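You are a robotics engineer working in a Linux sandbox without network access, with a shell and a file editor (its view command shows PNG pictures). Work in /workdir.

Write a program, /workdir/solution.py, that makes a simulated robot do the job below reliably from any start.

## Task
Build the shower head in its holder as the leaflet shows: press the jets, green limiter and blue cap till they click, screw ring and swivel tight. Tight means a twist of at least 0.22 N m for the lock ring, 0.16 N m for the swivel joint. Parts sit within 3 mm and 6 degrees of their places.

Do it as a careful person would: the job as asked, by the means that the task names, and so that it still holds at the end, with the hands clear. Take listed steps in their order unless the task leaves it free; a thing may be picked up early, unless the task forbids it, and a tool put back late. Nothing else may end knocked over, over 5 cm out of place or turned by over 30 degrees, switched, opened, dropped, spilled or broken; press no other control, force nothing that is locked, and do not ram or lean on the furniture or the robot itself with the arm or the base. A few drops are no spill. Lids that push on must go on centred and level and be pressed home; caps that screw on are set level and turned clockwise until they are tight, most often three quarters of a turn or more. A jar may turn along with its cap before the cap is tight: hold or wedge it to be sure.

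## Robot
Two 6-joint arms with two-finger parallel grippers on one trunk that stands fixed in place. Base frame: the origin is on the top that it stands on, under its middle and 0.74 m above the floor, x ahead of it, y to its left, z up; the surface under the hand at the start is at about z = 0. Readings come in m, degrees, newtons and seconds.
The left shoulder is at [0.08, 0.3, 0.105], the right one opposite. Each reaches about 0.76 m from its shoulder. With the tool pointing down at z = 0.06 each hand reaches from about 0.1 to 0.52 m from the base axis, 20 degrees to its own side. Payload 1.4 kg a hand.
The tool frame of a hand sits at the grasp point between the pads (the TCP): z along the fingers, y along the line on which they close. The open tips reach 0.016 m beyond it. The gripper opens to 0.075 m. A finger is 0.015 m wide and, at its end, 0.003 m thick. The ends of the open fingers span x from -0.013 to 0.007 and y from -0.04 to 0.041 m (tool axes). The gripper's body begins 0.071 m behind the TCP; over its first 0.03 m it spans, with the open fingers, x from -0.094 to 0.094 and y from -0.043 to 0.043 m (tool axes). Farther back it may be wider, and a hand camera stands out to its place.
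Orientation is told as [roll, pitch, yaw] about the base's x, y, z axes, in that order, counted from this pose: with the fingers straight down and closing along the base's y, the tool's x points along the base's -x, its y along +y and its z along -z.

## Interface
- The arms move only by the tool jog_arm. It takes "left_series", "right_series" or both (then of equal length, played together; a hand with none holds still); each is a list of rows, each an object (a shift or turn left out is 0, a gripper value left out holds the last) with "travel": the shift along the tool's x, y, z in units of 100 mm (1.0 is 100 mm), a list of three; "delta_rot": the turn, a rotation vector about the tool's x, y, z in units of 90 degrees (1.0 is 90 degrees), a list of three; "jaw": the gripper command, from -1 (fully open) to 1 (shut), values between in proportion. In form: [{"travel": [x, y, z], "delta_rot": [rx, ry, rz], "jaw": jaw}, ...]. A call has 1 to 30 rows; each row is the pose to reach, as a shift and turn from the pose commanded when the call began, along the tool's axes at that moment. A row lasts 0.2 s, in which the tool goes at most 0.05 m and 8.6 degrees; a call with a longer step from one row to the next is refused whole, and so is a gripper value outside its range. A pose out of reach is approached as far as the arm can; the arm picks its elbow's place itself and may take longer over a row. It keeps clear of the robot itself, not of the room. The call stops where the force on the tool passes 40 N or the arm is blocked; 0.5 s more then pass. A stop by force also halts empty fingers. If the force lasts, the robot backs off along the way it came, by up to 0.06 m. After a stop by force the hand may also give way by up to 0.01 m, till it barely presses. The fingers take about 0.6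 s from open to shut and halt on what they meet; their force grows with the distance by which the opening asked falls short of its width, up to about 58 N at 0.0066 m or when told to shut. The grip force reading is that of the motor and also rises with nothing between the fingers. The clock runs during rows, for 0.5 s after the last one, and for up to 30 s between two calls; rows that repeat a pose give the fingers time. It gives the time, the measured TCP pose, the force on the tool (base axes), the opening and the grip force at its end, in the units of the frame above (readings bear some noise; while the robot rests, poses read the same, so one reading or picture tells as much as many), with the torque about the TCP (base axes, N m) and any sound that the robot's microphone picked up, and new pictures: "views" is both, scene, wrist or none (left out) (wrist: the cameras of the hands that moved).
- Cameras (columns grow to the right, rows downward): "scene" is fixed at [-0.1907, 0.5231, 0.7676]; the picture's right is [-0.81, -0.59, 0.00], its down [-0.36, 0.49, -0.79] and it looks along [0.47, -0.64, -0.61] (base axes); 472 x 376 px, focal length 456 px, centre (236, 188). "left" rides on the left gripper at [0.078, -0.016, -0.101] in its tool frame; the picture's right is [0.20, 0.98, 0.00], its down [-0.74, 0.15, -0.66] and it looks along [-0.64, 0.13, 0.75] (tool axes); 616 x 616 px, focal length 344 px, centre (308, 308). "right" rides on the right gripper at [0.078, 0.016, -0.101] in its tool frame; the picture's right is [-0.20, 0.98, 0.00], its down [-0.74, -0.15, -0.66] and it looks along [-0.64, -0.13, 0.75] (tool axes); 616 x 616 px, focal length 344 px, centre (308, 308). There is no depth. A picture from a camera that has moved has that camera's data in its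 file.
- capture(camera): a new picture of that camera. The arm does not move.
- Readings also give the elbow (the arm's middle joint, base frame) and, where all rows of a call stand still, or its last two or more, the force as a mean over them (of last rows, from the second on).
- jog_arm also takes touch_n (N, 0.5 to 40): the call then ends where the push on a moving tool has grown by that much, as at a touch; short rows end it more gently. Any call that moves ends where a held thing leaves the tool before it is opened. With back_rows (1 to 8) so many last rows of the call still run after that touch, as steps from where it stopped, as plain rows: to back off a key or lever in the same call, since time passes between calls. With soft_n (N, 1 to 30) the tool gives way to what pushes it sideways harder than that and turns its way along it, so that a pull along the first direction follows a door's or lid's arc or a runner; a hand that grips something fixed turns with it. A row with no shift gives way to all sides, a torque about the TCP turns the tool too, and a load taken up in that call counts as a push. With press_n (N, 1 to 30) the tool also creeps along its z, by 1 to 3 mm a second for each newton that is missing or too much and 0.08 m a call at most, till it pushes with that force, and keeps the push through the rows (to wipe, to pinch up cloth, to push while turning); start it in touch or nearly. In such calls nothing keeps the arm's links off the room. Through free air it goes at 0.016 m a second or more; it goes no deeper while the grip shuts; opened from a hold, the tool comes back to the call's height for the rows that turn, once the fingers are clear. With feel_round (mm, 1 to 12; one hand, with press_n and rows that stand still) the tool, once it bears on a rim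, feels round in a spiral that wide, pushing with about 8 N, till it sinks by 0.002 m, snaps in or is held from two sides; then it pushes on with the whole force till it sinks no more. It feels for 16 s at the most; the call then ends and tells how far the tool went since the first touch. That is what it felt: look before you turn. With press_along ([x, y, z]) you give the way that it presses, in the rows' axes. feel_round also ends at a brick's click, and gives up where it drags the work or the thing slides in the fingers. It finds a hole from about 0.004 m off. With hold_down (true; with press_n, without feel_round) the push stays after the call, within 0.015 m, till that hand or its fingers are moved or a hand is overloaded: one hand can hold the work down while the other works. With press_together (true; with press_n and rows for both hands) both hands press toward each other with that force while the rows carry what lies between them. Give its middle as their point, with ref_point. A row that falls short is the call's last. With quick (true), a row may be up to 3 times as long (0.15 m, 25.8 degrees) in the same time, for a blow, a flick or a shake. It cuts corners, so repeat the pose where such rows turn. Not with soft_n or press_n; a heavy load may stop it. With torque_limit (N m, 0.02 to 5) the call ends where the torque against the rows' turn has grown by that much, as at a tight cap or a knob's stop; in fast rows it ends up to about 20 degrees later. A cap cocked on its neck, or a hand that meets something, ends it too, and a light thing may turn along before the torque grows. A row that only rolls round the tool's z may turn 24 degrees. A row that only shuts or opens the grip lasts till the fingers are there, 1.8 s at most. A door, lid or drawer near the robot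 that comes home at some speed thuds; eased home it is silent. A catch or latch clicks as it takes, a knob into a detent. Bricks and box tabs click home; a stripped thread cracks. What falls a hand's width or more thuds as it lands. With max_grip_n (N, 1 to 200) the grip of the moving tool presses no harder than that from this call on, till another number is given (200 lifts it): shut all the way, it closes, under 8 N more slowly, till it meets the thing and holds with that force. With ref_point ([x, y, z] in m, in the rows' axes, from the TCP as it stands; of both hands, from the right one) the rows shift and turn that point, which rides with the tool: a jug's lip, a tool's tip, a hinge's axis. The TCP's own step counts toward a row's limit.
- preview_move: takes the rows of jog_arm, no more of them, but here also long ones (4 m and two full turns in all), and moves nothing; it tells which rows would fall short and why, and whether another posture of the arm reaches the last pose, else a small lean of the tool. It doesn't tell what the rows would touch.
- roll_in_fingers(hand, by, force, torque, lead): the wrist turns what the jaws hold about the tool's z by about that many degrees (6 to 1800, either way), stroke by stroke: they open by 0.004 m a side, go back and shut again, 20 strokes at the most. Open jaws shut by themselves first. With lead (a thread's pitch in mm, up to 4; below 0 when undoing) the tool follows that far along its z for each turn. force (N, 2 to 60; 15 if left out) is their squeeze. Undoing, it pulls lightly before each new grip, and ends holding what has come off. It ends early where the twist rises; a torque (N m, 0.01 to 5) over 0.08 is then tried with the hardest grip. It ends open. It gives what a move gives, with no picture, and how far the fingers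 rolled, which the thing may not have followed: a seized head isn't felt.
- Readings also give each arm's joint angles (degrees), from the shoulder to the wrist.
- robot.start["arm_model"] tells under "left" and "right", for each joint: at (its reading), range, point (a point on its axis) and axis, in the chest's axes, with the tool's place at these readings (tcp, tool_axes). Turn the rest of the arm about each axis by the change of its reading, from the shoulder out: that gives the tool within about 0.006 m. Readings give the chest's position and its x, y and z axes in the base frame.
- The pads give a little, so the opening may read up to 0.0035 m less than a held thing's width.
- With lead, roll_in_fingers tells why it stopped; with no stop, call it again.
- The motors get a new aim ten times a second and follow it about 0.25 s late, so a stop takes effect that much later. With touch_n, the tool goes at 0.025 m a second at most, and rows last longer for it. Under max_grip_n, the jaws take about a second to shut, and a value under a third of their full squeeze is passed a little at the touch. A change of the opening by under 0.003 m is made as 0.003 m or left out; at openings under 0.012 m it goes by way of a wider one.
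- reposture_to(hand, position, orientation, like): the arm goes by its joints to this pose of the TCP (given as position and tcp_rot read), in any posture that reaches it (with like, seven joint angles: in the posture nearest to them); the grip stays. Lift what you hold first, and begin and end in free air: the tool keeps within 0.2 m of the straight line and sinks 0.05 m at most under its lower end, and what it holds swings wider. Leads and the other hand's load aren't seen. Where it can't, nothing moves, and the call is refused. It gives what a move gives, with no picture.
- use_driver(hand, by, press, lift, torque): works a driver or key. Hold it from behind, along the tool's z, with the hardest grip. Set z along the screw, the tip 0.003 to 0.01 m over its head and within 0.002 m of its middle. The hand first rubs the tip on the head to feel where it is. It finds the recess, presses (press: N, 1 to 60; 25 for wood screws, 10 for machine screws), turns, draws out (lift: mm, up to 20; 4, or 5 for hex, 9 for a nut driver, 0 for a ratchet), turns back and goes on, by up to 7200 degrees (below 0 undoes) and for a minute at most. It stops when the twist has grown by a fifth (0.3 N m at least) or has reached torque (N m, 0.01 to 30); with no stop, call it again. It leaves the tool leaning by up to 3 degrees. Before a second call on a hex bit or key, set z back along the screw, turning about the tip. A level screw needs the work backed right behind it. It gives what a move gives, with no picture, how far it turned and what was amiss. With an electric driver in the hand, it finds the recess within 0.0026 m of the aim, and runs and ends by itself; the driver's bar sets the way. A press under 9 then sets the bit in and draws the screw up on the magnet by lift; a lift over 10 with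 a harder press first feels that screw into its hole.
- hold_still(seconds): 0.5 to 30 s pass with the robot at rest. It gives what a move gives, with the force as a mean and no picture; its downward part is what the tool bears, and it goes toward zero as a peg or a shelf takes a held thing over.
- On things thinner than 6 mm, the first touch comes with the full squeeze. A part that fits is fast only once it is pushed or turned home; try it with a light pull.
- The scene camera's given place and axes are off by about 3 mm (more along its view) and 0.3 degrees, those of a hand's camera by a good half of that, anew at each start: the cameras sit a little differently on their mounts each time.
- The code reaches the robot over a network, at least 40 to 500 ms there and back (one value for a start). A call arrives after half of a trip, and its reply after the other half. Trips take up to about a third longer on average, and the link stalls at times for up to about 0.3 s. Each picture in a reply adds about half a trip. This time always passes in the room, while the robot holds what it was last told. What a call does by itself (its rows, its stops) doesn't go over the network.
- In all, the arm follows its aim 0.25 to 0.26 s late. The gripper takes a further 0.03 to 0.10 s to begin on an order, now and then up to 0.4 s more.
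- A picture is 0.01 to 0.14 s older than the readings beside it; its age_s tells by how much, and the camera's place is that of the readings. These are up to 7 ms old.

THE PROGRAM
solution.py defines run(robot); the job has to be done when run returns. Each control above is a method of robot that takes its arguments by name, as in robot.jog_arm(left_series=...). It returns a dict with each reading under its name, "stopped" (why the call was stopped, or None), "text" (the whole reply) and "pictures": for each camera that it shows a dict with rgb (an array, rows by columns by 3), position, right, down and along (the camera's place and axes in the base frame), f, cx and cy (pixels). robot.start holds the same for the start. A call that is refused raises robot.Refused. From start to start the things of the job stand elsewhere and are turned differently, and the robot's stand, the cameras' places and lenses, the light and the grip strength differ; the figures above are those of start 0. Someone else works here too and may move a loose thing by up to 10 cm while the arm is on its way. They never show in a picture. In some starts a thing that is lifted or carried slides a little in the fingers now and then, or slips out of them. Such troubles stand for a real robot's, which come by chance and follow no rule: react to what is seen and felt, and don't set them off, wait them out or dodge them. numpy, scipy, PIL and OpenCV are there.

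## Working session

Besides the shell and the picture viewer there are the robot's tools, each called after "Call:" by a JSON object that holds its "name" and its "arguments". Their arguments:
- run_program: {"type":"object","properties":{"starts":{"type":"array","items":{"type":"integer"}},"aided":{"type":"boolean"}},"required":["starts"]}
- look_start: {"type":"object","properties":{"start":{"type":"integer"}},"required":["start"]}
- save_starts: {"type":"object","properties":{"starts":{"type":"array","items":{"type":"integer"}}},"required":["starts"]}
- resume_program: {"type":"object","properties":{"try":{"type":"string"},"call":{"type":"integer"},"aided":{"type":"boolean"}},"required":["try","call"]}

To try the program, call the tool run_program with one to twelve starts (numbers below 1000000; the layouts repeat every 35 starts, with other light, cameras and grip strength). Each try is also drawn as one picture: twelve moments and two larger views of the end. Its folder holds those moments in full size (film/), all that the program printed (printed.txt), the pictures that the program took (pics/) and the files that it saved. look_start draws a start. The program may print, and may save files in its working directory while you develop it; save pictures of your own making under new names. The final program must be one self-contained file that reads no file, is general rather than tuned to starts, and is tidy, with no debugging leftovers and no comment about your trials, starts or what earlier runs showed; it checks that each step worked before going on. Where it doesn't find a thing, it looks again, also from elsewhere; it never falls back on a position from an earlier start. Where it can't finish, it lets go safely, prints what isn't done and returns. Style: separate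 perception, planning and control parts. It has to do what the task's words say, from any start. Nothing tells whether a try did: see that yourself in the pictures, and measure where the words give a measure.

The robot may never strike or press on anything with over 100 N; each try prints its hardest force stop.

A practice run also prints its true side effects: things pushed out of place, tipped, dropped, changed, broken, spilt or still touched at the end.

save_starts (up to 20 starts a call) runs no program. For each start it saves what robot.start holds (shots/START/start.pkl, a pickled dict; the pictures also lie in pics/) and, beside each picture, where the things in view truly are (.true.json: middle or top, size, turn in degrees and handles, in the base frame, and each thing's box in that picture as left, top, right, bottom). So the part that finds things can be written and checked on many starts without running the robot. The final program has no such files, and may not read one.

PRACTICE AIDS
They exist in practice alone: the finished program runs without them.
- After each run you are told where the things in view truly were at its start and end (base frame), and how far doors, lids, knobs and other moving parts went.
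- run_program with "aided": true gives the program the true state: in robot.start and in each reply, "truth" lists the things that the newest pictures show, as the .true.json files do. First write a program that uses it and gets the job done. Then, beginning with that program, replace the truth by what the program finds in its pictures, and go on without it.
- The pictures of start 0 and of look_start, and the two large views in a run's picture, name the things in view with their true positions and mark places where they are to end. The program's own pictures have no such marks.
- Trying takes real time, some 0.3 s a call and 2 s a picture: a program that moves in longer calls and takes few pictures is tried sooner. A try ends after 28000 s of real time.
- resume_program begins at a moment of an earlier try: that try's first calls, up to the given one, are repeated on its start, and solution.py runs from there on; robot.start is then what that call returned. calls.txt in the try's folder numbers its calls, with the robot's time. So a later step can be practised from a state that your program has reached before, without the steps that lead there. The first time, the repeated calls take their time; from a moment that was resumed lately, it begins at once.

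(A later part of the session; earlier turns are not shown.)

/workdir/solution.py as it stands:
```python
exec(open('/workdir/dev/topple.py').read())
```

```bash
cd /workdir; ls; wc -l src/*.py; cat dev/build.sh dev/stub.sh dev/sum.sh
```

```text
dev
old
pics
runs
shots
solution.py
src
start0
tmp
   198 src/a_geometry.py
   237 src/b_models.py
   181 src/c_vision.py
   111 src/d_calibration.py
   177 src/e_detect.py
   115 src/e_scene.py
   136 src/f_space.py
   305 src/g_plan.py
   173 src/h_arm.py
   175 src/i_hand.py
   236 src/j_fit.py
   185 src/k_job.py
  2229 total
#!/bin/bash
# final single file
cd /workdir; first=1; : > solution.py
for f in src/*.py; do [ $first = 1 ] || printf '\n\n' >> solution.py; first=0; cat $f >> solution.py; done
python3 -m py_compile solution.py && wc -l solution.py; rm -rf __pycache__
#!/bin/bash
echo "exec(open('/workdir/dev/trace.py').read())" > /workdir/solution.py
#!/bin/bash
# summary of runs with the given prefix
for d in /workdir/runs/$1*; do echo "== $(basename $d): $(tail -1 $d/calls.txt | cut -c1-40)"; grep -E "Trying|Giving|Traceback|Error|is built|!!|^cpu" $d/log.txt | cut -c1-${2:-200}; done
```

```bash
cd /workdir; cat src/a_geometry.py src/b_models.py
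```

```text
"""Builds the shower head in its holder, in the order that the leaflet shows.

The file has four parts: geometry and models, perception, planning, control.
Lengths are in metres, joint angles in degrees, poses are 4 x 4 matrices.
"""
import itertools
import math
import re
from collections import namedtuple

import cv2
import numpy as np
from scipy.spatial import ConvexHull

MM = 1e-3
X, Y, UP = np.eye(3)


class Trouble(Exception):
    """A step did not work out."""


class Missing(Trouble):
    """A part is no longer where it was."""

    def __init__(self, thing, how):
        super().__init__(f"the {thing.kind.name} {how}")
        self.thing = thing


# =============================================================================
# Geometry
# =============================================================================

def length(vector):
    return float(np.linalg.norm(vector))


def unit(vector):
    return np.asarray(vector, float) / max(length(vector), 1e-12)


def angle_between(one, other):
    return math.degrees(math.acos(np.clip(unit(one) @ unit(other), -1, 1)))


def bearing(vector):
    return math.degrees(math.atan2(vector[1], vector[0]))


def wrapped(degrees, period=360.0):
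    return (degrees + period / 2) % period - period / 2


def frame(turn=np.eye(3), place=(0, 0, 0)):
    pose = np.eye(4)
    pose[:3, :3], pose[:3, 3] = turn, place
    return pose


def shift(vector):
    return frame(place=vector)


def about(axis, degrees, through=(0, 0, 0)):
    """The turn about a line."""
    turn = cv2.Rodrigues(unit(axis) * math.radians(degrees))[0]
    return frame(turn, through - turn @ through)


def stance(place, yaw):
    return shift(place) @ about(UP, yaw)


def inverse(pose):
    return frame(pose[:3, :3].T, -pose[:3, :3].T @ pose[:3, 3])


def carry(pose, points):
    return np.asarray(points) @ pose[:3, :3].T + pose[:3, 3]


def tilt_of(pose):
    return angle_between(pose[:3, 2], UP)


def twist(six):
    """The pose given by a shift and a rotation vector."""
    return frame(cv2.Rodrigues(np.array(six[3:], float))[0], six[:3])


def untwist(pose):
    return np.r_[pose[:3, 3], cv2.Rodrigues(pose[:3, :3])[0].ravel()]


def turning(one, other, through=(0, 0, 0)):
    """The shortest turn that takes one direction into the other."""
    axis = np.cross(one, other)
    return about(axis if length(axis) > 1e-9 else X, angle_between(one, other), through)


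def between(one, other, share):
    return one @ twist(untwist(inverse(one) @ other) * share)


POINTING_DOWN = frame(np.diag([-1.0, 1.0, -1.0]))


def hand_turn(yaw, lean):
    """Fingers down, then leant forward about the line on which they close."""
    return about(UP, yaw) @ about(Y, -lean) @ POINTING_DOWN


def pose_from_reading(position, angles):
    roll, pitch, yaw = angles
    return shift(position) @ about(UP, yaw) @ about(Y, pitch) @ about(X, roll) @ POINTING_DOWN


def reading_from_pose(pose):
    turn = (pose @ POINTING_DOWN)[:3, :3]
    angles = math.atan2(turn[2, 1], turn[2, 2]), -math.asin(np.clip(turn[2, 0], -1, 1)), bearing(turn[:, 0])
    return pose[:3, 3].tolist(), [math.degrees(angles[0]), math.degrees(angles[1]), angles[2]]


class Linkage:
    """The ideal six-joint arm that the robot's readings stand for."""

    LOW = np.array([-120.0, -88, 2, -88, 2, -118])
    HIGH = np.array([120.0, 118, 175, 88, 178, 118])
    SHOULDER, UPPER, FORE, CRANK, WRIST, HAND, ASIDE = 0.02, 0.264, 0.2523, 13.76, 0.0764, 0.1639, 0.044

    def __init__(self, side):
        self.side, self.sign = side, 1 if side == "right" else -1
        self.root = np.array([0.06, -0.3 * self.sign, 0.105])

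    def chain(self, joints):
        """A point on each joint's axis, the axes, and the tool's pose."""
        swing, upper, fore, wrist, tilt, roll = np.radians(joints)
        out = np.array([math.cos(swing), self.sign * math.sin(swing), 0])
        across = np.array([-out[1], out[0], 0])

        def along(angle):
            return out * math.sin(angle) + UP * math.cos(angle)

        pitch = upper + fore + wrist
        shoulder = self.root + self.SHOULDER * out
        elbow = shoulder + self.UPPER * along(upper)
        knuckle = elbow + self.FORE * along(upper + fore - math.radians(self.CRANK))
        centre = knuckle + self.WRIST * along(pitch)
        hinge = along(pitch + math.pi / 2)
        tilt, roll = self.sign * (tilt - math.pi / 2), self.sign * roll
        z = along(pitch) * math.cos(tilt) - across * math.sin(tilt)
        side = across * math.cos(tilt) + along(pitch) * math.sin(tilt)
        x = hinge * math.cos(roll) + side * math.sin(roll)
        y = side * math.cos(roll) - hinge * math.sin(roll)
        points = np.array([self.root, shoulder, elbow, knuckle, centre, centre])
        axes = np.array([self.sign * UP, across, across, across, self.sign * hinge, self.sign * z])
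        return points, axes, frame(np.array([x, y, z]).T, centre + self.HAND * z + self.ASIDE * x)

    def pose(self, joints):
        return self.chain(joints)[2]

    def wrist_reach(self, joints):
        """How far out from the stand's axis the wrist is."""
        slopes = np.sin(np.radians(np.cumsum(joints[1:4]) - (0, self.CRANK, 0)))
        return self.SHOULDER + slopes @ (self.UPPER, self.FORE, self.WRIST)

    def jacobian(self, joints, point):
        """How a point of the hand shifts and turns for a radian of each joint."""
        points, axes, _ = self.chain(joints)
        return np.hstack([np.cross(axes, point - points), axes]).T

    def solve(self, pose):
        """The joints for a tool pose, or None if it is too far."""
        x, y, z = pose[:3, :3].T
        centre = pose[:3, 3] - self.HAND * z - self.ASIDE * x - self.root
        swing = math.atan2(centre[1], centre[0])
        out = np.array([math.cos(swing), math.sin(swing), 0])
        tilt = math.asin(min(1, max(-1, z[0] * out[1] - z[1] * out[0])))
        pitch = math.atan2(z @ out, z[2]) % math.tau
        hinge = out * math.cos(pitch) - UP * math.sin(pitch)
        roll = math.atan2(-(y @ hinge), x @ hinge)
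        far = centre @ out - self.SHOULDER - self.WRIST * math.sin(pitch)
        high = centre[2] - self.WRIST * math.cos(pitch)
        cosine = (far ** 2 + high ** 2 - self.UPPER ** 2 - self.FORE ** 2) / (2 * self.UPPER * self.FORE)
        if abs(cosine) > 1:
            return None
        bend = math.acos(cosine)
        upper = math.atan2(far, high) - math.atan2(self.FORE * math.sin(bend), self.UPPER + self.FORE * cosine)
        fore = bend + math.radians(self.CRANK)
        return np.degrees([self.sign * swing, upper, fore, pitch - upper - fore,
                           math.pi / 2 + self.sign * tilt, self.sign * roll])

    def room(self, joints):
        """Degrees to the nearest joint limit or to the stretched elbow."""
        if joints is None:
            return -math.inf
        return min((joints - self.LOW).min(), (self.HIGH - joints).min(), (joints[2] - self.CRANK) / 4)
# =============================================================================
# Models: the shapes of the holder, the parts and the fingers (given in mm)
# =============================================================================

# Points on edges, each with the edge's direction and the way out of the surface.
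# contrast: +1 if the outside is brighter, -1 if darker, 0 if it can be either.
# rim: the point counts only where it lies on the body's outline.
Edges = namedtuple("Edges", "points tangents outwards contrast rim")


def edges_at(points, tangents, outwards, contrast, rim):
    count = len(points)
    return Edges(points * MM, np.broadcast_to(tangents, (count, 3)), np.broadcast_to(outwards, (count, 3)),
                 np.full(count, contrast), np.full(count, rim))


def joined(edge_sets):
    return Edges(*map(np.concatenate, zip(*edge_sets)))


def spokes(angles):
    return np.c_[np.cos(angles), np.sin(angles), np.zeros(len(angles))]


def circle(radius, height, centre=(0, 0), contrast=0, rim=False):
    count = 8 * round(1 + radius / 4)
    out = spokes((np.arange(count) + 0.5) * math.tau / count)
    return edges_at(out * radius + (*centre, height), np.cross(UP, out), out, contrast, rim)


def line(start, end, outward, contrast=0, rim=False, count=24):
    start, way = np.array(start, float), np.subtract(end, start)
    shares = np.linspace(0.07, 0.93, count)[:, None]
    return edges_at(start + shares * way, unit(way), np.array(outward, float), contrast, rim)


def corners(half_x, half_y, height):
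    return np.array([(half_x, half_y, height), (-half_x, half_y, height),
                     (-half_x, -half_y, height), (half_x, -half_y, height)], float)


def rectangle(half_x, half_y, height, contrast=0, rim=False):
    ends = corners(half_x, half_y, height)
    return joined(line(a, b, np.cross(unit(b - a), UP), contrast, rim) for a, b in zip(ends, np.roll(ends, -1, 0)))


def convex(*points):
    """The half-spaces (normals, limits) of the convex solid around some sets of points."""
    planes = np.unique(ConvexHull(np.vstack(points)).equations.round(7), axis=0)
    return planes[:, :3], -planes[:, 3] * MM


def cone(low, high, sides=24):
    """The solid between two polygons, each given as (distance to its sides, height).
    A flat one gets upright sides too, which keep it from growing wide with a margin."""
    out = spokes((np.arange(sides) + 0.5) * math.tau / sides) / math.cos(math.pi / sides)
    solids = [convex(out * low[0] + UP * low[1], out * high[0] + UP * high[1])]
    if abs(high[0] - low[0]) > high[1] - low[1]:
        widest = max(low[0], high[0])
        solids.append(cone((widest, low[1]), (widest, high[1]), sides))
    return tuple(map(np.concatenate, zip(*solids)))


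def block(half_x, half_y, bottom, top, centre=(0, 0)):
    return convex(corners(half_x, half_y, bottom) + (*centre, 0), corners(half_x, half_y, top) + (*centre, 0))


def blocked(solids, eye, points, margin=0.0):
    """Whether one of the solids lies on the way from the eye to each point."""
    hidden = np.zeros(len(points), bool)
    for normals, limits in solids:
        slack, rate = limits + margin - points @ normals.T, (eye - points) @ normals.T
        share = slack / np.where(np.abs(rate) < 1e-12, 1e-12, rate)
        hidden |= np.where(rate < 0, share, 0).max(1).clip(0) < np.where(rate >= 0, share, 1).min(1).clip(max=1)
    return hidden


class Body:
    """A shape as a camera sees it: fixed edges, a turned profile, and solids that hide things."""

    def __init__(self, edges=(), solids=(), profile=()):
        self.profile = np.array(profile, float).reshape(-1, 2)
        self.flanks = [(a, b) for a, b in zip(self.profile, self.profile[1:]) if b[1] > a[1]]
        self.edges = joined([*edges, *(circle(r, z, rim=True) for r, z in self.profile)])
        self.solids = [*solids, *(cone(a * (0.99, 1), b * (0.99, 1)) for a, b in self.flanks)]

    def outline(self, eye):
        """The edges with the limbs of the round flanks, seen from a point in the body's frame."""
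        found = [self.edges]
        for low, high in self.flanks:
            slope = (high[0] - low[0]) / (high[1] - low[1])
            cosine = (low[0] + slope * (eye[2] / MM - low[1])) / max(length(eye[:2]) / MM, 1e-6)
            count = round((high[1] - low[1]) / 1.6)
            if abs(cosine) < 0.98 and count > 1:
                for out in spokes(math.atan2(eye[1], eye[0]) + math.acos(cosine) * np.array([1, -1])):
                    found.append(line(out * low[0] + UP * low[1], out * high[0] + UP * high[1], out, 0, True, count))
        return joined(found)


BASE_EDGES = [rectangle(73.7, 89.7, 10.5, 1, rim=True), *(circle(4, 13.4, at[:2], -1) for at in corners(55, 82, 0))]
PLATE_EDGES = [rectangle(60, 60, 20, -1), circle(13.85, 20), *(circle(9.76, 20, at[:2], 1) for at in corners(34, 34, 0))]
STEM_EDGES = [circle(6.3, 94), circle(9.15, 94)]
STEM_PROFILE = [(13.7, 20), (13.7, 33.6), (9.9, 33.6), (9.9, 93)]
HOLDER_SOLIDS = [block(73.7, 89.7, 0, 10.5), block(60, 60, 10.5, 20), block(72, 40, 10.5, 17), block(40, 72, 10.5, 17)]

HOLDER = Body(BASE_EDGES + PLATE_EDGES + STEM_EDGES, HOLDER_SOLIDS, STEM_PROFILE)
PLATE = Body(PLATE_EDGES + STEM_EDGES, HOLDER_SOLIDS, STEM_PROFILE)
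STEM = Body(STEM_EDGES, HOLDER_SOLIDS, STEM_PROFILE)
HOLDER_HULL = [*HOLDER_SOLIDS, cone((13.7, 20), (13.7, 33.6), 8), cone((10, 33.6), (10, 94), 12)]

# The holder is bolted to the bench, and its x points to the leaflet and the wall behind that.
BENCH_LOW, BENCH_HIGH = np.array([-0.44, -0.67]), np.array([0.38, 0.66])
WALLS = [block(100, 1500, 0, 1500, (500, 0)), block(1500, 100, 0, 1500, (0, -780))]


def leaflet_body():
    """The sheet on its wedge; it faces along -x."""
    low, high, half = np.array([-96, 0, 5]), np.array([52, 0, 261]), 210 * Y
    slant = unit(high - low)
    edges = [line(low - half, low + half, -slant, -1, count=40), line(high - half, high + half, slant, -1, count=40),
             line(low - half, high - half, -Y, -1), line(low + half, high + half, Y, -1)]
    sheet = [low - half, low + half, high - half, high + half]
    return Body(edges, [convex(sheet, corners(96, 209.5, 0), corners(1, 209.5, 259) + 56 * X)])


LEAFLET = leaflet_body()


def finger_point(side, width, finger, x, out, z):
    """A point of a finger (+1 or -1), counted outward from its inner face, in the tool's frame."""
    return np.array([x, finger * (1 if side == "right" else -1) * (width / MM / 2 + out), z])


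FINGER_LINES = {
    1: [((6.2, 2.6, 16.7), (6.05, 7.4, -9.5), 1), ((6.05, 7.7, -11.3), (5.6, 24.9, -51.4), 1),
        ((-7.4, -0.35, 11.9), (-44, 2.1, -27.4), -1), ((-6, 0.1, 14.2), (5.1, 0.1, 14.7), -1)],
    -1: [((5.6, 2.7, 16.45), (5.8, 6.9, -8.3), 1), ((5.9, 6.4, -8.9), (6.3, 21.9, -47.2), 1),
         ((-7.2, -0.45, 14.3), (-44, 1.5, -27.7), -1), ((-6, 0.05, 16), (5.1, 0.1, 16.2), -1)]}
FINGER_PIECES = [
    [(6, 0, 16.3), (-6, 0, 16.3), (6, 2.8, 16.3), (6, 7.4, -10), (6, 0, -10), (-29, 0, -10)],
    [(6, 7.4, -10), (6, 0, -10), (-29, 0, -10), (6, 26, -52), (6, 26, -69), (6, 0, -69), (-84, 2, -69)]]


def fingers_body(side, width):
    return Body([line(finger_point(side, width, finger, *start), finger_point(side, width, finger, *end),
                      finger_point(side, 0, finger, 0, out, 0), 1, count=8 + round(abs(end[2] - start[2]) / 3))
                 for finger, lines in FINGER_LINES.items() for start, end, out in lines])


def shell_body():
    eaves, neck = corners(60, 60, 15.5), corners(12.5, 12.5, 37)
    ridges = [line(low, high, unit(np.cross(low, UP))) for low, high in zip(eaves, neck)]
    return Body([circle(10.65, 47.8), circle(18.7, 47.8), rectangle(60, 60, 15.5), rectangle(60, 60, 0, rim=True), *ridges],
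                [block(59.8, 59.8, 0, 15.5), cone((59.8, 15.5), (12.3, 37), 4)], [(18.9, 35), (18.9, 47.3)])


class Kind:
    """A sort of part. Its frame is at the middle of its foot.

    grip: the radius of the band by which it is put in, and the least height of the fingertips.
    waist: the radius and the height of a band by which it can be taken from below.
    tilts: how far its axis is from upright as it usually rests, and as it may rest after a fall.
    """

    def __init__(self, name, colour, body, grip, waist=None, tilts=((0,), ()), hull=None, chrome=False,
                 reversible=False):
        self.name, self.colour, self.body, self.chrome, self.reversible = name, colour, body, chrome, reversible
        self.grip_width, self.tip_height, self.waist = 2 * grip[0] * MM, grip[1] * MM, waist
        self.cloud = body.edges.points[ConvexHull(body.edges.points).vertices]
        self.height, self.radius = self.cloud[:, 2].max(), np.hypot(*self.cloud[:, :2].T).max()
        self.middle = UP * self.height / 2
        self.hull = hull or [cone((self.radius / MM, 0), (self.radius / MM, self.height / MM), 12)]
        self.usual_rests = [self.resting(tilt) for tilt in tilts[0]]
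        self.rests = self.usual_rests + [self.resting(tilt) for tilt in tilts[1]]
        self.releases = [self.resting(tilt_of(rest) + lean) for rest in self.rests[:2] for lean in (0, 16)]
        self.square = not len(body.profile) or self.radius > 1.2 * body.profile[:, 0].max() * MM

    def resting(self, tilt):
        """Its pose on the bench with its middle over the origin and its top tipped toward x."""
        tipped = about(Y, tilt) @ shift(-self.middle)
        return shift(-UP * carry(tipped, self.cloud)[:, 2].min()) @ tipped

    def settled(self, pose):
        """The pose that it takes, upright or on its side, when it is released in this one."""
        rest, middle = min(self.rests[:2], key=lambda rest: abs(tilt_of(rest) - tilt_of(pose))), carry(pose, self.middle)
        axis = carry(about(UP, bearing(pose[:, 2])), rest[:3, 2])
        return shift(UP * (carry(rest, self.middle) - middle)[2]) @ turning(pose[:3, 2], axis, middle) @ pose


JET_BODY = Body(profile=[(8.9, 0), (9.5, 0.7), (9.5, 7), (13.1, 7), (13.5, 7.4), (13.5, 8.6), (13.1, 9), (11, 9),
                         (11, 19), (10.2, 19.8)])
SPREADER_BODY = Body([circle(10.7, 14, contrast=1), circle(16, 14), circle(16, 3.3)],
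                     profile=[(40, 0), (40, 2.8), (16, 3.3), (16, 14)])
SHELL_BODY = shell_body()
RING_BODY = Body([circle(10.7, 0), circle(10.7, 12)],
                 profile=[(17.7, 0), (18.2, 0.7), (18.2, 11.3), (17.7, 12)])
LIMITER_BODY = Body([circle(2.75, 16, contrast=1)],
                    profile=[(5.4, 0), (6, 0.8), (6, 6.7), (8.7, 6.7), (8.7, 15), (7.7, 16)])
SWIVEL_BODY = Body([circle(11, 0), circle(8.1, 54), circle(15.6, 0), circle(14.4, 54)],
                   profile=[(16, 0.4), (16, 23.7), (14, 24), (13, 28), (12.4, 32.5), (9.5, 38), (9.5, 40),
                            (14.9, 40.5), (14.9, 53.5)])
FILTER_BODY = Body([circle(5.35, 0), circle(5.35, 21)], profile=[(7, 0), (7.7, 1), (7.7, 20), (7, 21)])
CAP_BODY = Body([circle(15.3, 0)], profile=[(17.9, 0), (18, 17), (17.6, 17.7)])

JET = Kind("jet", "teal", JET_BODY, (11, 12.7), (13.5, 7), ((0,), (104, 58, 180)))
SPREADER = Kind("spreader", "pale", SPREADER_BODY, (16, 5.5),
                hull=[cone((40, 0), (40, 3), 12), cone((16, 3), (16, 14), 12)])
SHELL = Kind("shell", "pale", SHELL_BODY, (19, 38),
             hull=[*SHELL_BODY.solids[:2], cone((19, 35), (19, 47.8), 12)], chrome=True)
RING = Kind("lock ring", "brass", RING_BODY, (18, 4.5), (18, 6), ((0,), (90,)), reversible=True)
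LIMITER = Kind("limiter", "green", LIMITER_BODY, (8.7, 9.3), (8.7, 8), ((0,), (90, 65, 180)))
SWIVEL = Kind("swivel", "pale", SWIVEL_BODY, (15, 39.5), (16, 12), ((0, 92), (180,)), chrome=True)
FILTER = Kind("filter", "orange", FILTER_BODY, (7.7, 13), (7.7, 8), ((0,), (90,)), reversible=True)
CAP = Kind("cap", "blue", CAP_BODY, (18, 6), (18, 7), ((0,), (90, 180)))
KINDS = [JET, SPREADER, SHELL, RING, LIMITER, SWIVEL, FILTER, CAP]


# The steps of the leaflet. Heights are those of the part's foot over the bench: at mouth it meets the rim
# that it has to pass, it drops freely down to free, and it is fast at home. guide is what it is lined up with.
# fixing is "rest", "snap" or "screw"; twist is what a screwed part must bear, in N m.
Step = namedtuple("Step", "kind spot mouth free home fixing twist guide")


def leaflet_step(kind, mouth, free, home, fixing, twist=0.0, guide=(STEM, 0), spot=(0, 0, 0)):
    return Step(kind, np.array(spot) * MM, mouth * MM, free * MM, home * MM, fixing, twist,
                (guide[0], shift(UP * guide[1] * MM)))


STEPS = [*(leaflet_step(JET, 20, 14, 13, "snap", guide=(PLATE, 0), spot=spot) for spot in corners(34, 34, 0)),
         leaflet_step(SPREADER, 94, 33.6, 33.6, "rest"),
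         leaflet_step(SHELL, 59, 20.3, 20.3, "rest"),
         leaflet_step(RING, 94, 73.5, 68, "screw", 0.22),
         leaflet_step(LIMITER, 94, 89, 88, "snap"),
         leaflet_step(SWIVEL, 104, 89, 84, "screw", 0.16, guide=(LIMITER_BODY, 88)),
         leaflet_step(FILTER, 138, 126.5, 126.5, "rest", guide=(SWIVEL_BODY, 84)),
         leaflet_step(CAP, 138, 134.3, 133.3, "snap", guide=(SWIVEL_BODY, 84))]
PITCH = 2 * MM
```

```bash
cd /workdir; cat src/c_vision.py src/d_calibration.py
```

```text
# =============================================================================
# Perception: pictures, and fitting the models' edges to them
# =============================================================================

class Picture:
    """A picture with its camera; pose is the camera's pose in the world."""

    def __init__(self, data, camera):
        self.camera, self.masks = camera, None
        self.rgb = np.ascontiguousarray(data["rgb"]).astype(np.float32) / 255
        self.lab = cv2.cvtColor(self.rgb, cv2.COLOR_RGB2Lab)
        self.size = np.array(self.rgb.shape[1::-1])
        self.focal, self.centre = float(data["f"]), np.array([data["cx"], data["cy"]]) - 0.5
        left, _, right = np.linalg.svd(np.array([data["right"], data["down"], data["along"]]).T)
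        self.told = frame(left @ right, data["position"])
        self.covered = np.zeros(self.rgb.shape[:2], bool)

    @property
    def pose(self):
        return self.told

    def doubt(self, thing):
        """The covariance with which a thing of known pose is foreseen in the picture."""
        return spread(5, 0.4)

    def pixels(self, points):
        """Where points of the camera's frame show."""
        return points[..., :2] / np.maximum(points[..., 2:], 1e-3) * self.focal + self.centre

    def rays(self, pixels):
        flat = (np.asarray(pixels, float) - self.centre) / self.focal
        return np.concatenate([flat, np.ones(flat.shape[:-1] + (1,))], -1)

    def on_level(self, pixels, height=0.0):
        """Where the rays through these pixels meet a level plane of the world."""
        pose = self.pose
        rays = self.rays(pixels) @ pose[:3, :3].T
        return pose[:3, 3] + rays * (pose[2, 3] - height) / np.maximum(-rays[..., 2:], 0.05)

    def shows(self, points):
        """Whether points of the camera's frame are in the picture and clear of the gripper."""
        pixels = self.pixels(points)
        inside = (points[:, 2] > 0.02) & (pixels > 3).all(1) & (pixels < self.size - 4).all(1)
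        columns, rows = np.rint(pixels[inside]).astype(int).T
        inside[inside] = ~self.covered[rows, columns]
        return inside


def sampled(image, pixels):
    pixels = pixels.astype(np.float32)
    return cv2.remap(image, pixels[..., 0], pixels[..., 1], cv2.INTER_LINEAR, borderMode=cv2.BORDER_REPLICATE)


def fill_hull(mask, pixels):
    """Sets the mask within the convex hull of the pixels."""
    hull = cv2.convexHull(np.rint(np.clip(pixels, -9999, 9999) * 8).astype(np.int32))
    return cv2.fillConvexPoly(mask, hull, 1, shift=3)


class Trace:
    """The visible edge points of a body in a picture; pose takes the body to the camera's frame."""

    def __init__(self, picture, body, pose, screens=()):
        eye = inverse(pose)[:3, 3]
        edges = body.outline(eye)
        points = carry(pose, edges.points)
        pixels = picture.pixels(points)
        along = picture.pixels(carry(pose, edges.points + 1e-4 * edges.tangents)) - pixels
        out = picture.pixels(carry(pose, edges.points + 1e-4 * edges.outwards)) - pixels
        normals = along[:, ::-1] * (1, -1) / (np.linalg.norm(along, axis=1, keepdims=True) + 1e-12)
        normals *= np.where((normals * out).sum(1) < 0, -1, 1)[:, None]
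        seen = picture.shows(points)
        seen[seen] = ~blocked(body.solids, eye, edges.points[seen], -0.15 * MM)
        rims = seen & edges.rim
        beside = pixels[rims] + normals[rims] * (0.25 * MM * picture.focal / points[rims, 2:])
        seen[rims] = ~blocked(body.solids, eye, carry(inverse(pose), picture.rays(beside) * (points[rims, 2:] + 0.2)))
        for screen, screen_pose in screens:
            back = inverse(screen_pose)
            seen[seen] = ~blocked(screen.solids, back[:3, 3], carry(back, points[seen]), 0.7 * MM)
        self.picture, self.pose, self.count, self.index = picture, pose, int(seen.sum()), np.flatnonzero(seen)
        self.own, self.points, self.pixels = edges.points[seen], points[seen], pixels[seen]
        self.normals, self.contrast, self.rim = normals[seen], edges.contrast[seen], edges.rim[seen]

    def strength(self, reach):
        """How much the picture changes at each half-pixel step across each edge point."""
        steps = np.arange(-reach - 1, reach + 1.01, 0.5)
        across = self.pixels[:, None] + steps[:, None] * self.normals[:, None]
        along = self.normals[:, None, ::-1] * (1, -1)
        colours = sum(sampled(self.picture.lab, across + k * along) for k in (-1, 0, 1)) / 3
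        change = (colours[:, 3:-1] - colours[:, 1:-3]) / 2 + (colours[:, 4:] - colours[:, :-4]) / 4
        signed = np.maximum(change[..., 0] * self.contrast[:, None], 0)
        return steps[2:-2], np.where(self.contrast[:, None], signed, np.linalg.norm(change * (1, 1.3, 1.3), axis=2))

    def offsets(self, reach):
        """How far out of each point the picture's edge lies, and how clear it is (0 to 1)."""
        steps, strength = self.strength(reach)
        inner = strength[:, 1:-1]
        peaks = (inner >= strength[:, :-2]) & (inner > strength[:, 2:])
        scores = peaks * np.sqrt(inner) * np.exp(-(steps[1:-1] / reach) ** 2)
        best = scores.argmax(1) + 1
        before, top, after = (strength[np.arange(self.count), best + k] for k in (-1, 0, 1))
        fine = np.clip((before - after) / 2 / np.minimum(before - 2 * top + after, -1e-6), -0.5, 0.5)
        return steps[best] + fine / 2, (scores.max(1) > 0) * top ** 2 / (top ** 2 + 9)

    def jacobian(self):
        """How far each point moves across its edge when the body shifts and turns in its own frame."""
        depth = self.points[:, 2:]
        inward = -(self.normals * self.points[:, :2]).sum(1, keepdims=True) / depth
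        slope = np.hstack([self.normals, inward]) * self.picture.focal / depth @ self.pose[:3, :3]
        return np.hstack([slope, np.cross(self.own, slope)])


# pose: body to camera; quality: the share of edge points that agree; information: from the picture alone.
Match = namedtuple("Match", "pose quality count information")


def spread(millimetres, degrees):
    """The covariance of a pose that may be off by so much along and about its three axes."""
    return np.diag(np.r_[np.broadcast_to(millimetres, 3) * MM, np.radians(np.broadcast_to(degrees, 3))] ** 2)


def fit_edges(picture, body, guess, doubt, reaches=(4, 2.5, 2), screens=(), start=None):
    """Moves a guessed pose till the body's edges lie on those of the picture."""
    pose, prior = guess if start is None else start, np.linalg.inv(doubt)
    for reach in reaches:
        trace = Trace(picture, body, pose, screens)
        if trace.count < 8:
            return Match(pose, 0.0, trace.count, np.zeros((6, 6)))
        (offsets, clarity), slopes = trace.offsets(reach), trace.jacobian()
        pull, step = prior @ untwist(inverse(guess) @ pose), np.zeros(6)
        for scale in np.geomspace(reach * 0.7, max(reach * 0.15, 0.45), 7):
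            weights = clarity / (1 + ((offsets - slopes @ step) / scale) ** 2) ** 2 / max(scale, 0.8) ** 2
            information = slopes.T @ (slopes * weights[:, None])
            step = np.linalg.solve(information + prior, slopes.T @ (weights * offsets) - pull)
        pose = pose @ twist(step)
    agree = np.abs(offsets - slopes @ step) < 0.9
    return Match(pose, float((clarity * agree).mean()), trace.count, information)


def slide_onto_edges(picture, body, guess, span, screens=()):
    """The guess, shifted across the picture by up to span pixels to where most edges agree."""
    trace = Trace(picture, body, guess, screens)
    if trace.count < 8:
        return guess
    steps, strength = trace.strength(span * 1.42 + 2)
    strength = cv2.GaussianBlur(strength / (strength + 5), (0, 0), sigmaX=min(1 + span / 12, 3), sigmaY=0.01)
    ticks = np.linspace(-span, span, min(2 * round(span) + 1, 51))
    moves = np.stack(np.meshgrid(ticks, ticks), -1).reshape(-1, 2)
    cells = np.rint((moves @ trace.normals.T - steps[0]) * 2).astype(int)
    best = moves[strength[np.arange(trace.count), cells].sum(1).argmax()]
    middle = trace.pixels.mean(0)
    return turning(picture.rays(middle), picture.rays(middle + best)) @ guess


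def locate(picture, body, pose, doubt, screens=()):
    """Finds a body that is expected at a pose in the world; screens are bodies that may hide it."""
    back = inverse(picture.pose)
    guess, screens = back @ pose, [(screen, back @ at) for screen, at in screens]
    span = min(45, 2.5 * math.sqrt(doubt.diagonal()[:3].max()) * picture.focal / length(guess[:3, 3]))
    if span < 3:
        return fit_edges(picture, body, guess, doubt, screens=screens)
    rolls, reaches = ((0, -3, 3), (10, 6, 4, 2.5, 2)) if doubt[5, 5] > 0.03 ** 2 and span > 15 else ((0,), (4, 2.5, 2))
    starts = [slide_onto_edges(picture, body, about(guess[:3, 3], roll) @ guess, span, screens) for roll in rolls]
    return max((fit_edges(picture, body, guess, doubt, reaches, screens, start) for start in starts),
               key=lambda match: match.quality)


class Estimate:
    """A body's pose, refined from one picture to the next while the camera moves a little."""

    def __init__(self, body, pose, doubt):
        self.body, self.pose, self.doubt, self.match = body, pose, doubt, None

    def refine(self, picture, screens=(), least=0.3):
        """True if the picture showed the body."""
        self.doubt = self.doubt + spread(1, 0.25)
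        match = self.match = locate(picture, self.body, self.pose, self.doubt, screens)
        if match.quality > least:
            self.pose = picture.pose @ match.pose
            self.doubt = np.linalg.inv(np.linalg.inv(self.doubt) + match.information)
        return match.quality > least
# =============================================================================
# Perception: where a hand and its camera truly are
# =============================================================================

def measure_mount(side, picture, width, told):
    """The camera's pose in the tool's frame, from where it shows the fingers."""
    match = fit_edges(picture, fingers_body(side, width), inverse(told), spread(2, 0.17), (14, 10, 6, 4, 2.5, 2))
    return inverse(match.pose) if match.quality > 0.5 else told


class HandPicture(Picture):
    """A picture of a hand's camera, whose pose follows the arm's calibration."""

    PALM = np.array([(-94, -60, -67), (-94, 60, -67), (8, 60, -67), (8, -60, -67), (20, -60, -130), (20, 60, -130)])

    def __init__(self, data, calibration, joints, width):
        super().__init__(data, calibration.linkage.side)
        self.calibration, self.joints, self.width = calibration, joints, width
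        fingers = [[finger_point(self.camera, width, finger, *point) for point in piece]
                   for finger in (1, -1) for piece in FINGER_PIECES]
        mask = np.zeros(self.covered.shape, np.uint8)
        for points in (*fingers, self.PALM):
            fill_hull(mask, self.pixels(carry(inverse(calibration.mount), np.array(points) * MM)))
        self.covered = cv2.dilate(mask, np.ones((5, 5), np.uint8)) > 0

    @property
    def pose(self):
        return self.calibration.camera(self.joints)

    def doubt(self, thing):
        return self.calibration.doubt(self.joints, thing)


class Calibration:
    """Learns from views of the holder how an arm differs from its readings.

    The values are the joints' zero errors, their sag, and errors of the arm's stand and of its tool.
    """

    USUAL = np.radians(np.r_[np.zeros(6), 0.3, 0.0, 0.35, np.zeros(12)])
    SPREAD = np.r_[np.radians([1, 1.2, 1.2, 3.5, 3.5, 3.5, 0.25, 0.4, 0.3]),
                   0.02, 0.02, 0.007, np.radians([0.7, 1, 3]), 0.002, 0.002, 0.002, np.radians([0.25, 0.25, 0.25])]
    VIEW_ERROR = spread(0.4, 0.15)

    def __init__(self, linkage, mount):
        self.linkage, self.mount = linkage, mount
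        self.views = []
        self.adopt(self.USUAL, np.diag(self.SPREAD ** 2))

    def adopt(self, values, covariance):
        self.values, self.covariance = values, covariance
        self.stand = shift(self.linkage.root) @ twist(values[9:15]) @ shift(-self.linkage.root)
        self.tool = twist(values[15:21])

    @staticmethod
    def loads(joints):
        """The weight that bears on each joint, in units of its own."""
        upper, fore, wrist = np.sin(np.radians(np.cumsum(joints[1:4]) - (0, Linkage.CRANK, 0)))
        loads = np.zeros((6, 3))
        loads[1:4] = np.diag([upper + 0.6 * fore + 0.15 * wrist, 0.6 * fore + 0.15 * wrist, wrist])
        return loads

    def errors(self, joints):
        return np.degrees(self.values[:6] + self.loads(joints) @ self.values[6:9])

    def pose(self, joints):
        """The tool's true pose."""
        return self.stand @ self.linkage.pose(joints + self.errors(joints)) @ self.tool

    def camera(self, joints):
        return self.pose(joints) @ self.mount

    def solve(self, pose):
        """The joint readings at which the tool truly has this pose."""
        true = self.linkage.solve(inverse(self.stand) @ pose @ inverse(self.tool))
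        return None if true is None else true - self.errors(true - np.degrees(self.values[:6]))

    def slopes(self, joints, thing):
        """How a thing seen from these joints seems to move, in its own frame, with each value."""
        points, axes, _ = self.linkage.chain(joints + self.errors(joints))
        tool = self.pose(joints)

        def turns(points, axes):
            return np.hstack([np.cross(axes, thing[:3, 3] - points) @ thing[:3, :3], axes @ thing[:3, :3]]).T

        def shifts(axes):
            return np.hstack([axes @ thing[:3, :3], np.zeros((3, 3))]).T

        of_joints = turns(carry(self.stand, points), axes @ self.stand[:3, :3].T)
        return np.hstack([of_joints, of_joints @ self.loads(joints), shifts(np.eye(3)),
                          turns(self.linkage.root, np.eye(3)), shifts(tool[:3, :3].T),
                          turns(tool[:3, 3], tool[:3, :3].T)])

    def doubt(self, joints, thing):
        """The covariance with which a thing of known pose is foreseen in the picture."""
        slopes = self.slopes(joints, thing)
        return slopes @ self.covariance @ slopes.T + self.VIEW_ERROR

    def learn(self, joints, match, thing):
        weight = match.information @ np.linalg.inv(np.eye(6) + self.VIEW_ERROR @ match.information)
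        self.views.append((joints, match.pose, thing, weight))
        for _ in range(3 if len(self.views) < 8 else 1):
            total = np.diag(self.SPREAD ** -2.0)
            pull = total @ (self.USUAL - self.values)
            for joints, seen, thing, weight in self.views:
                miss = untwist(inverse(thing) @ self.camera(joints) @ seen)
                slopes = self.slopes(joints, thing)
                trust = 1 if len(self.views) < 6 or seen is match.pose else 1 / math.sqrt(1 + miss @ weight @ miss / 20)
                total += trust * slopes.T @ weight @ slopes
                pull -= trust * slopes.T @ weight @ miss
            self.adopt(self.values + np.linalg.solve(total, pull), np.linalg.inv(total))
```

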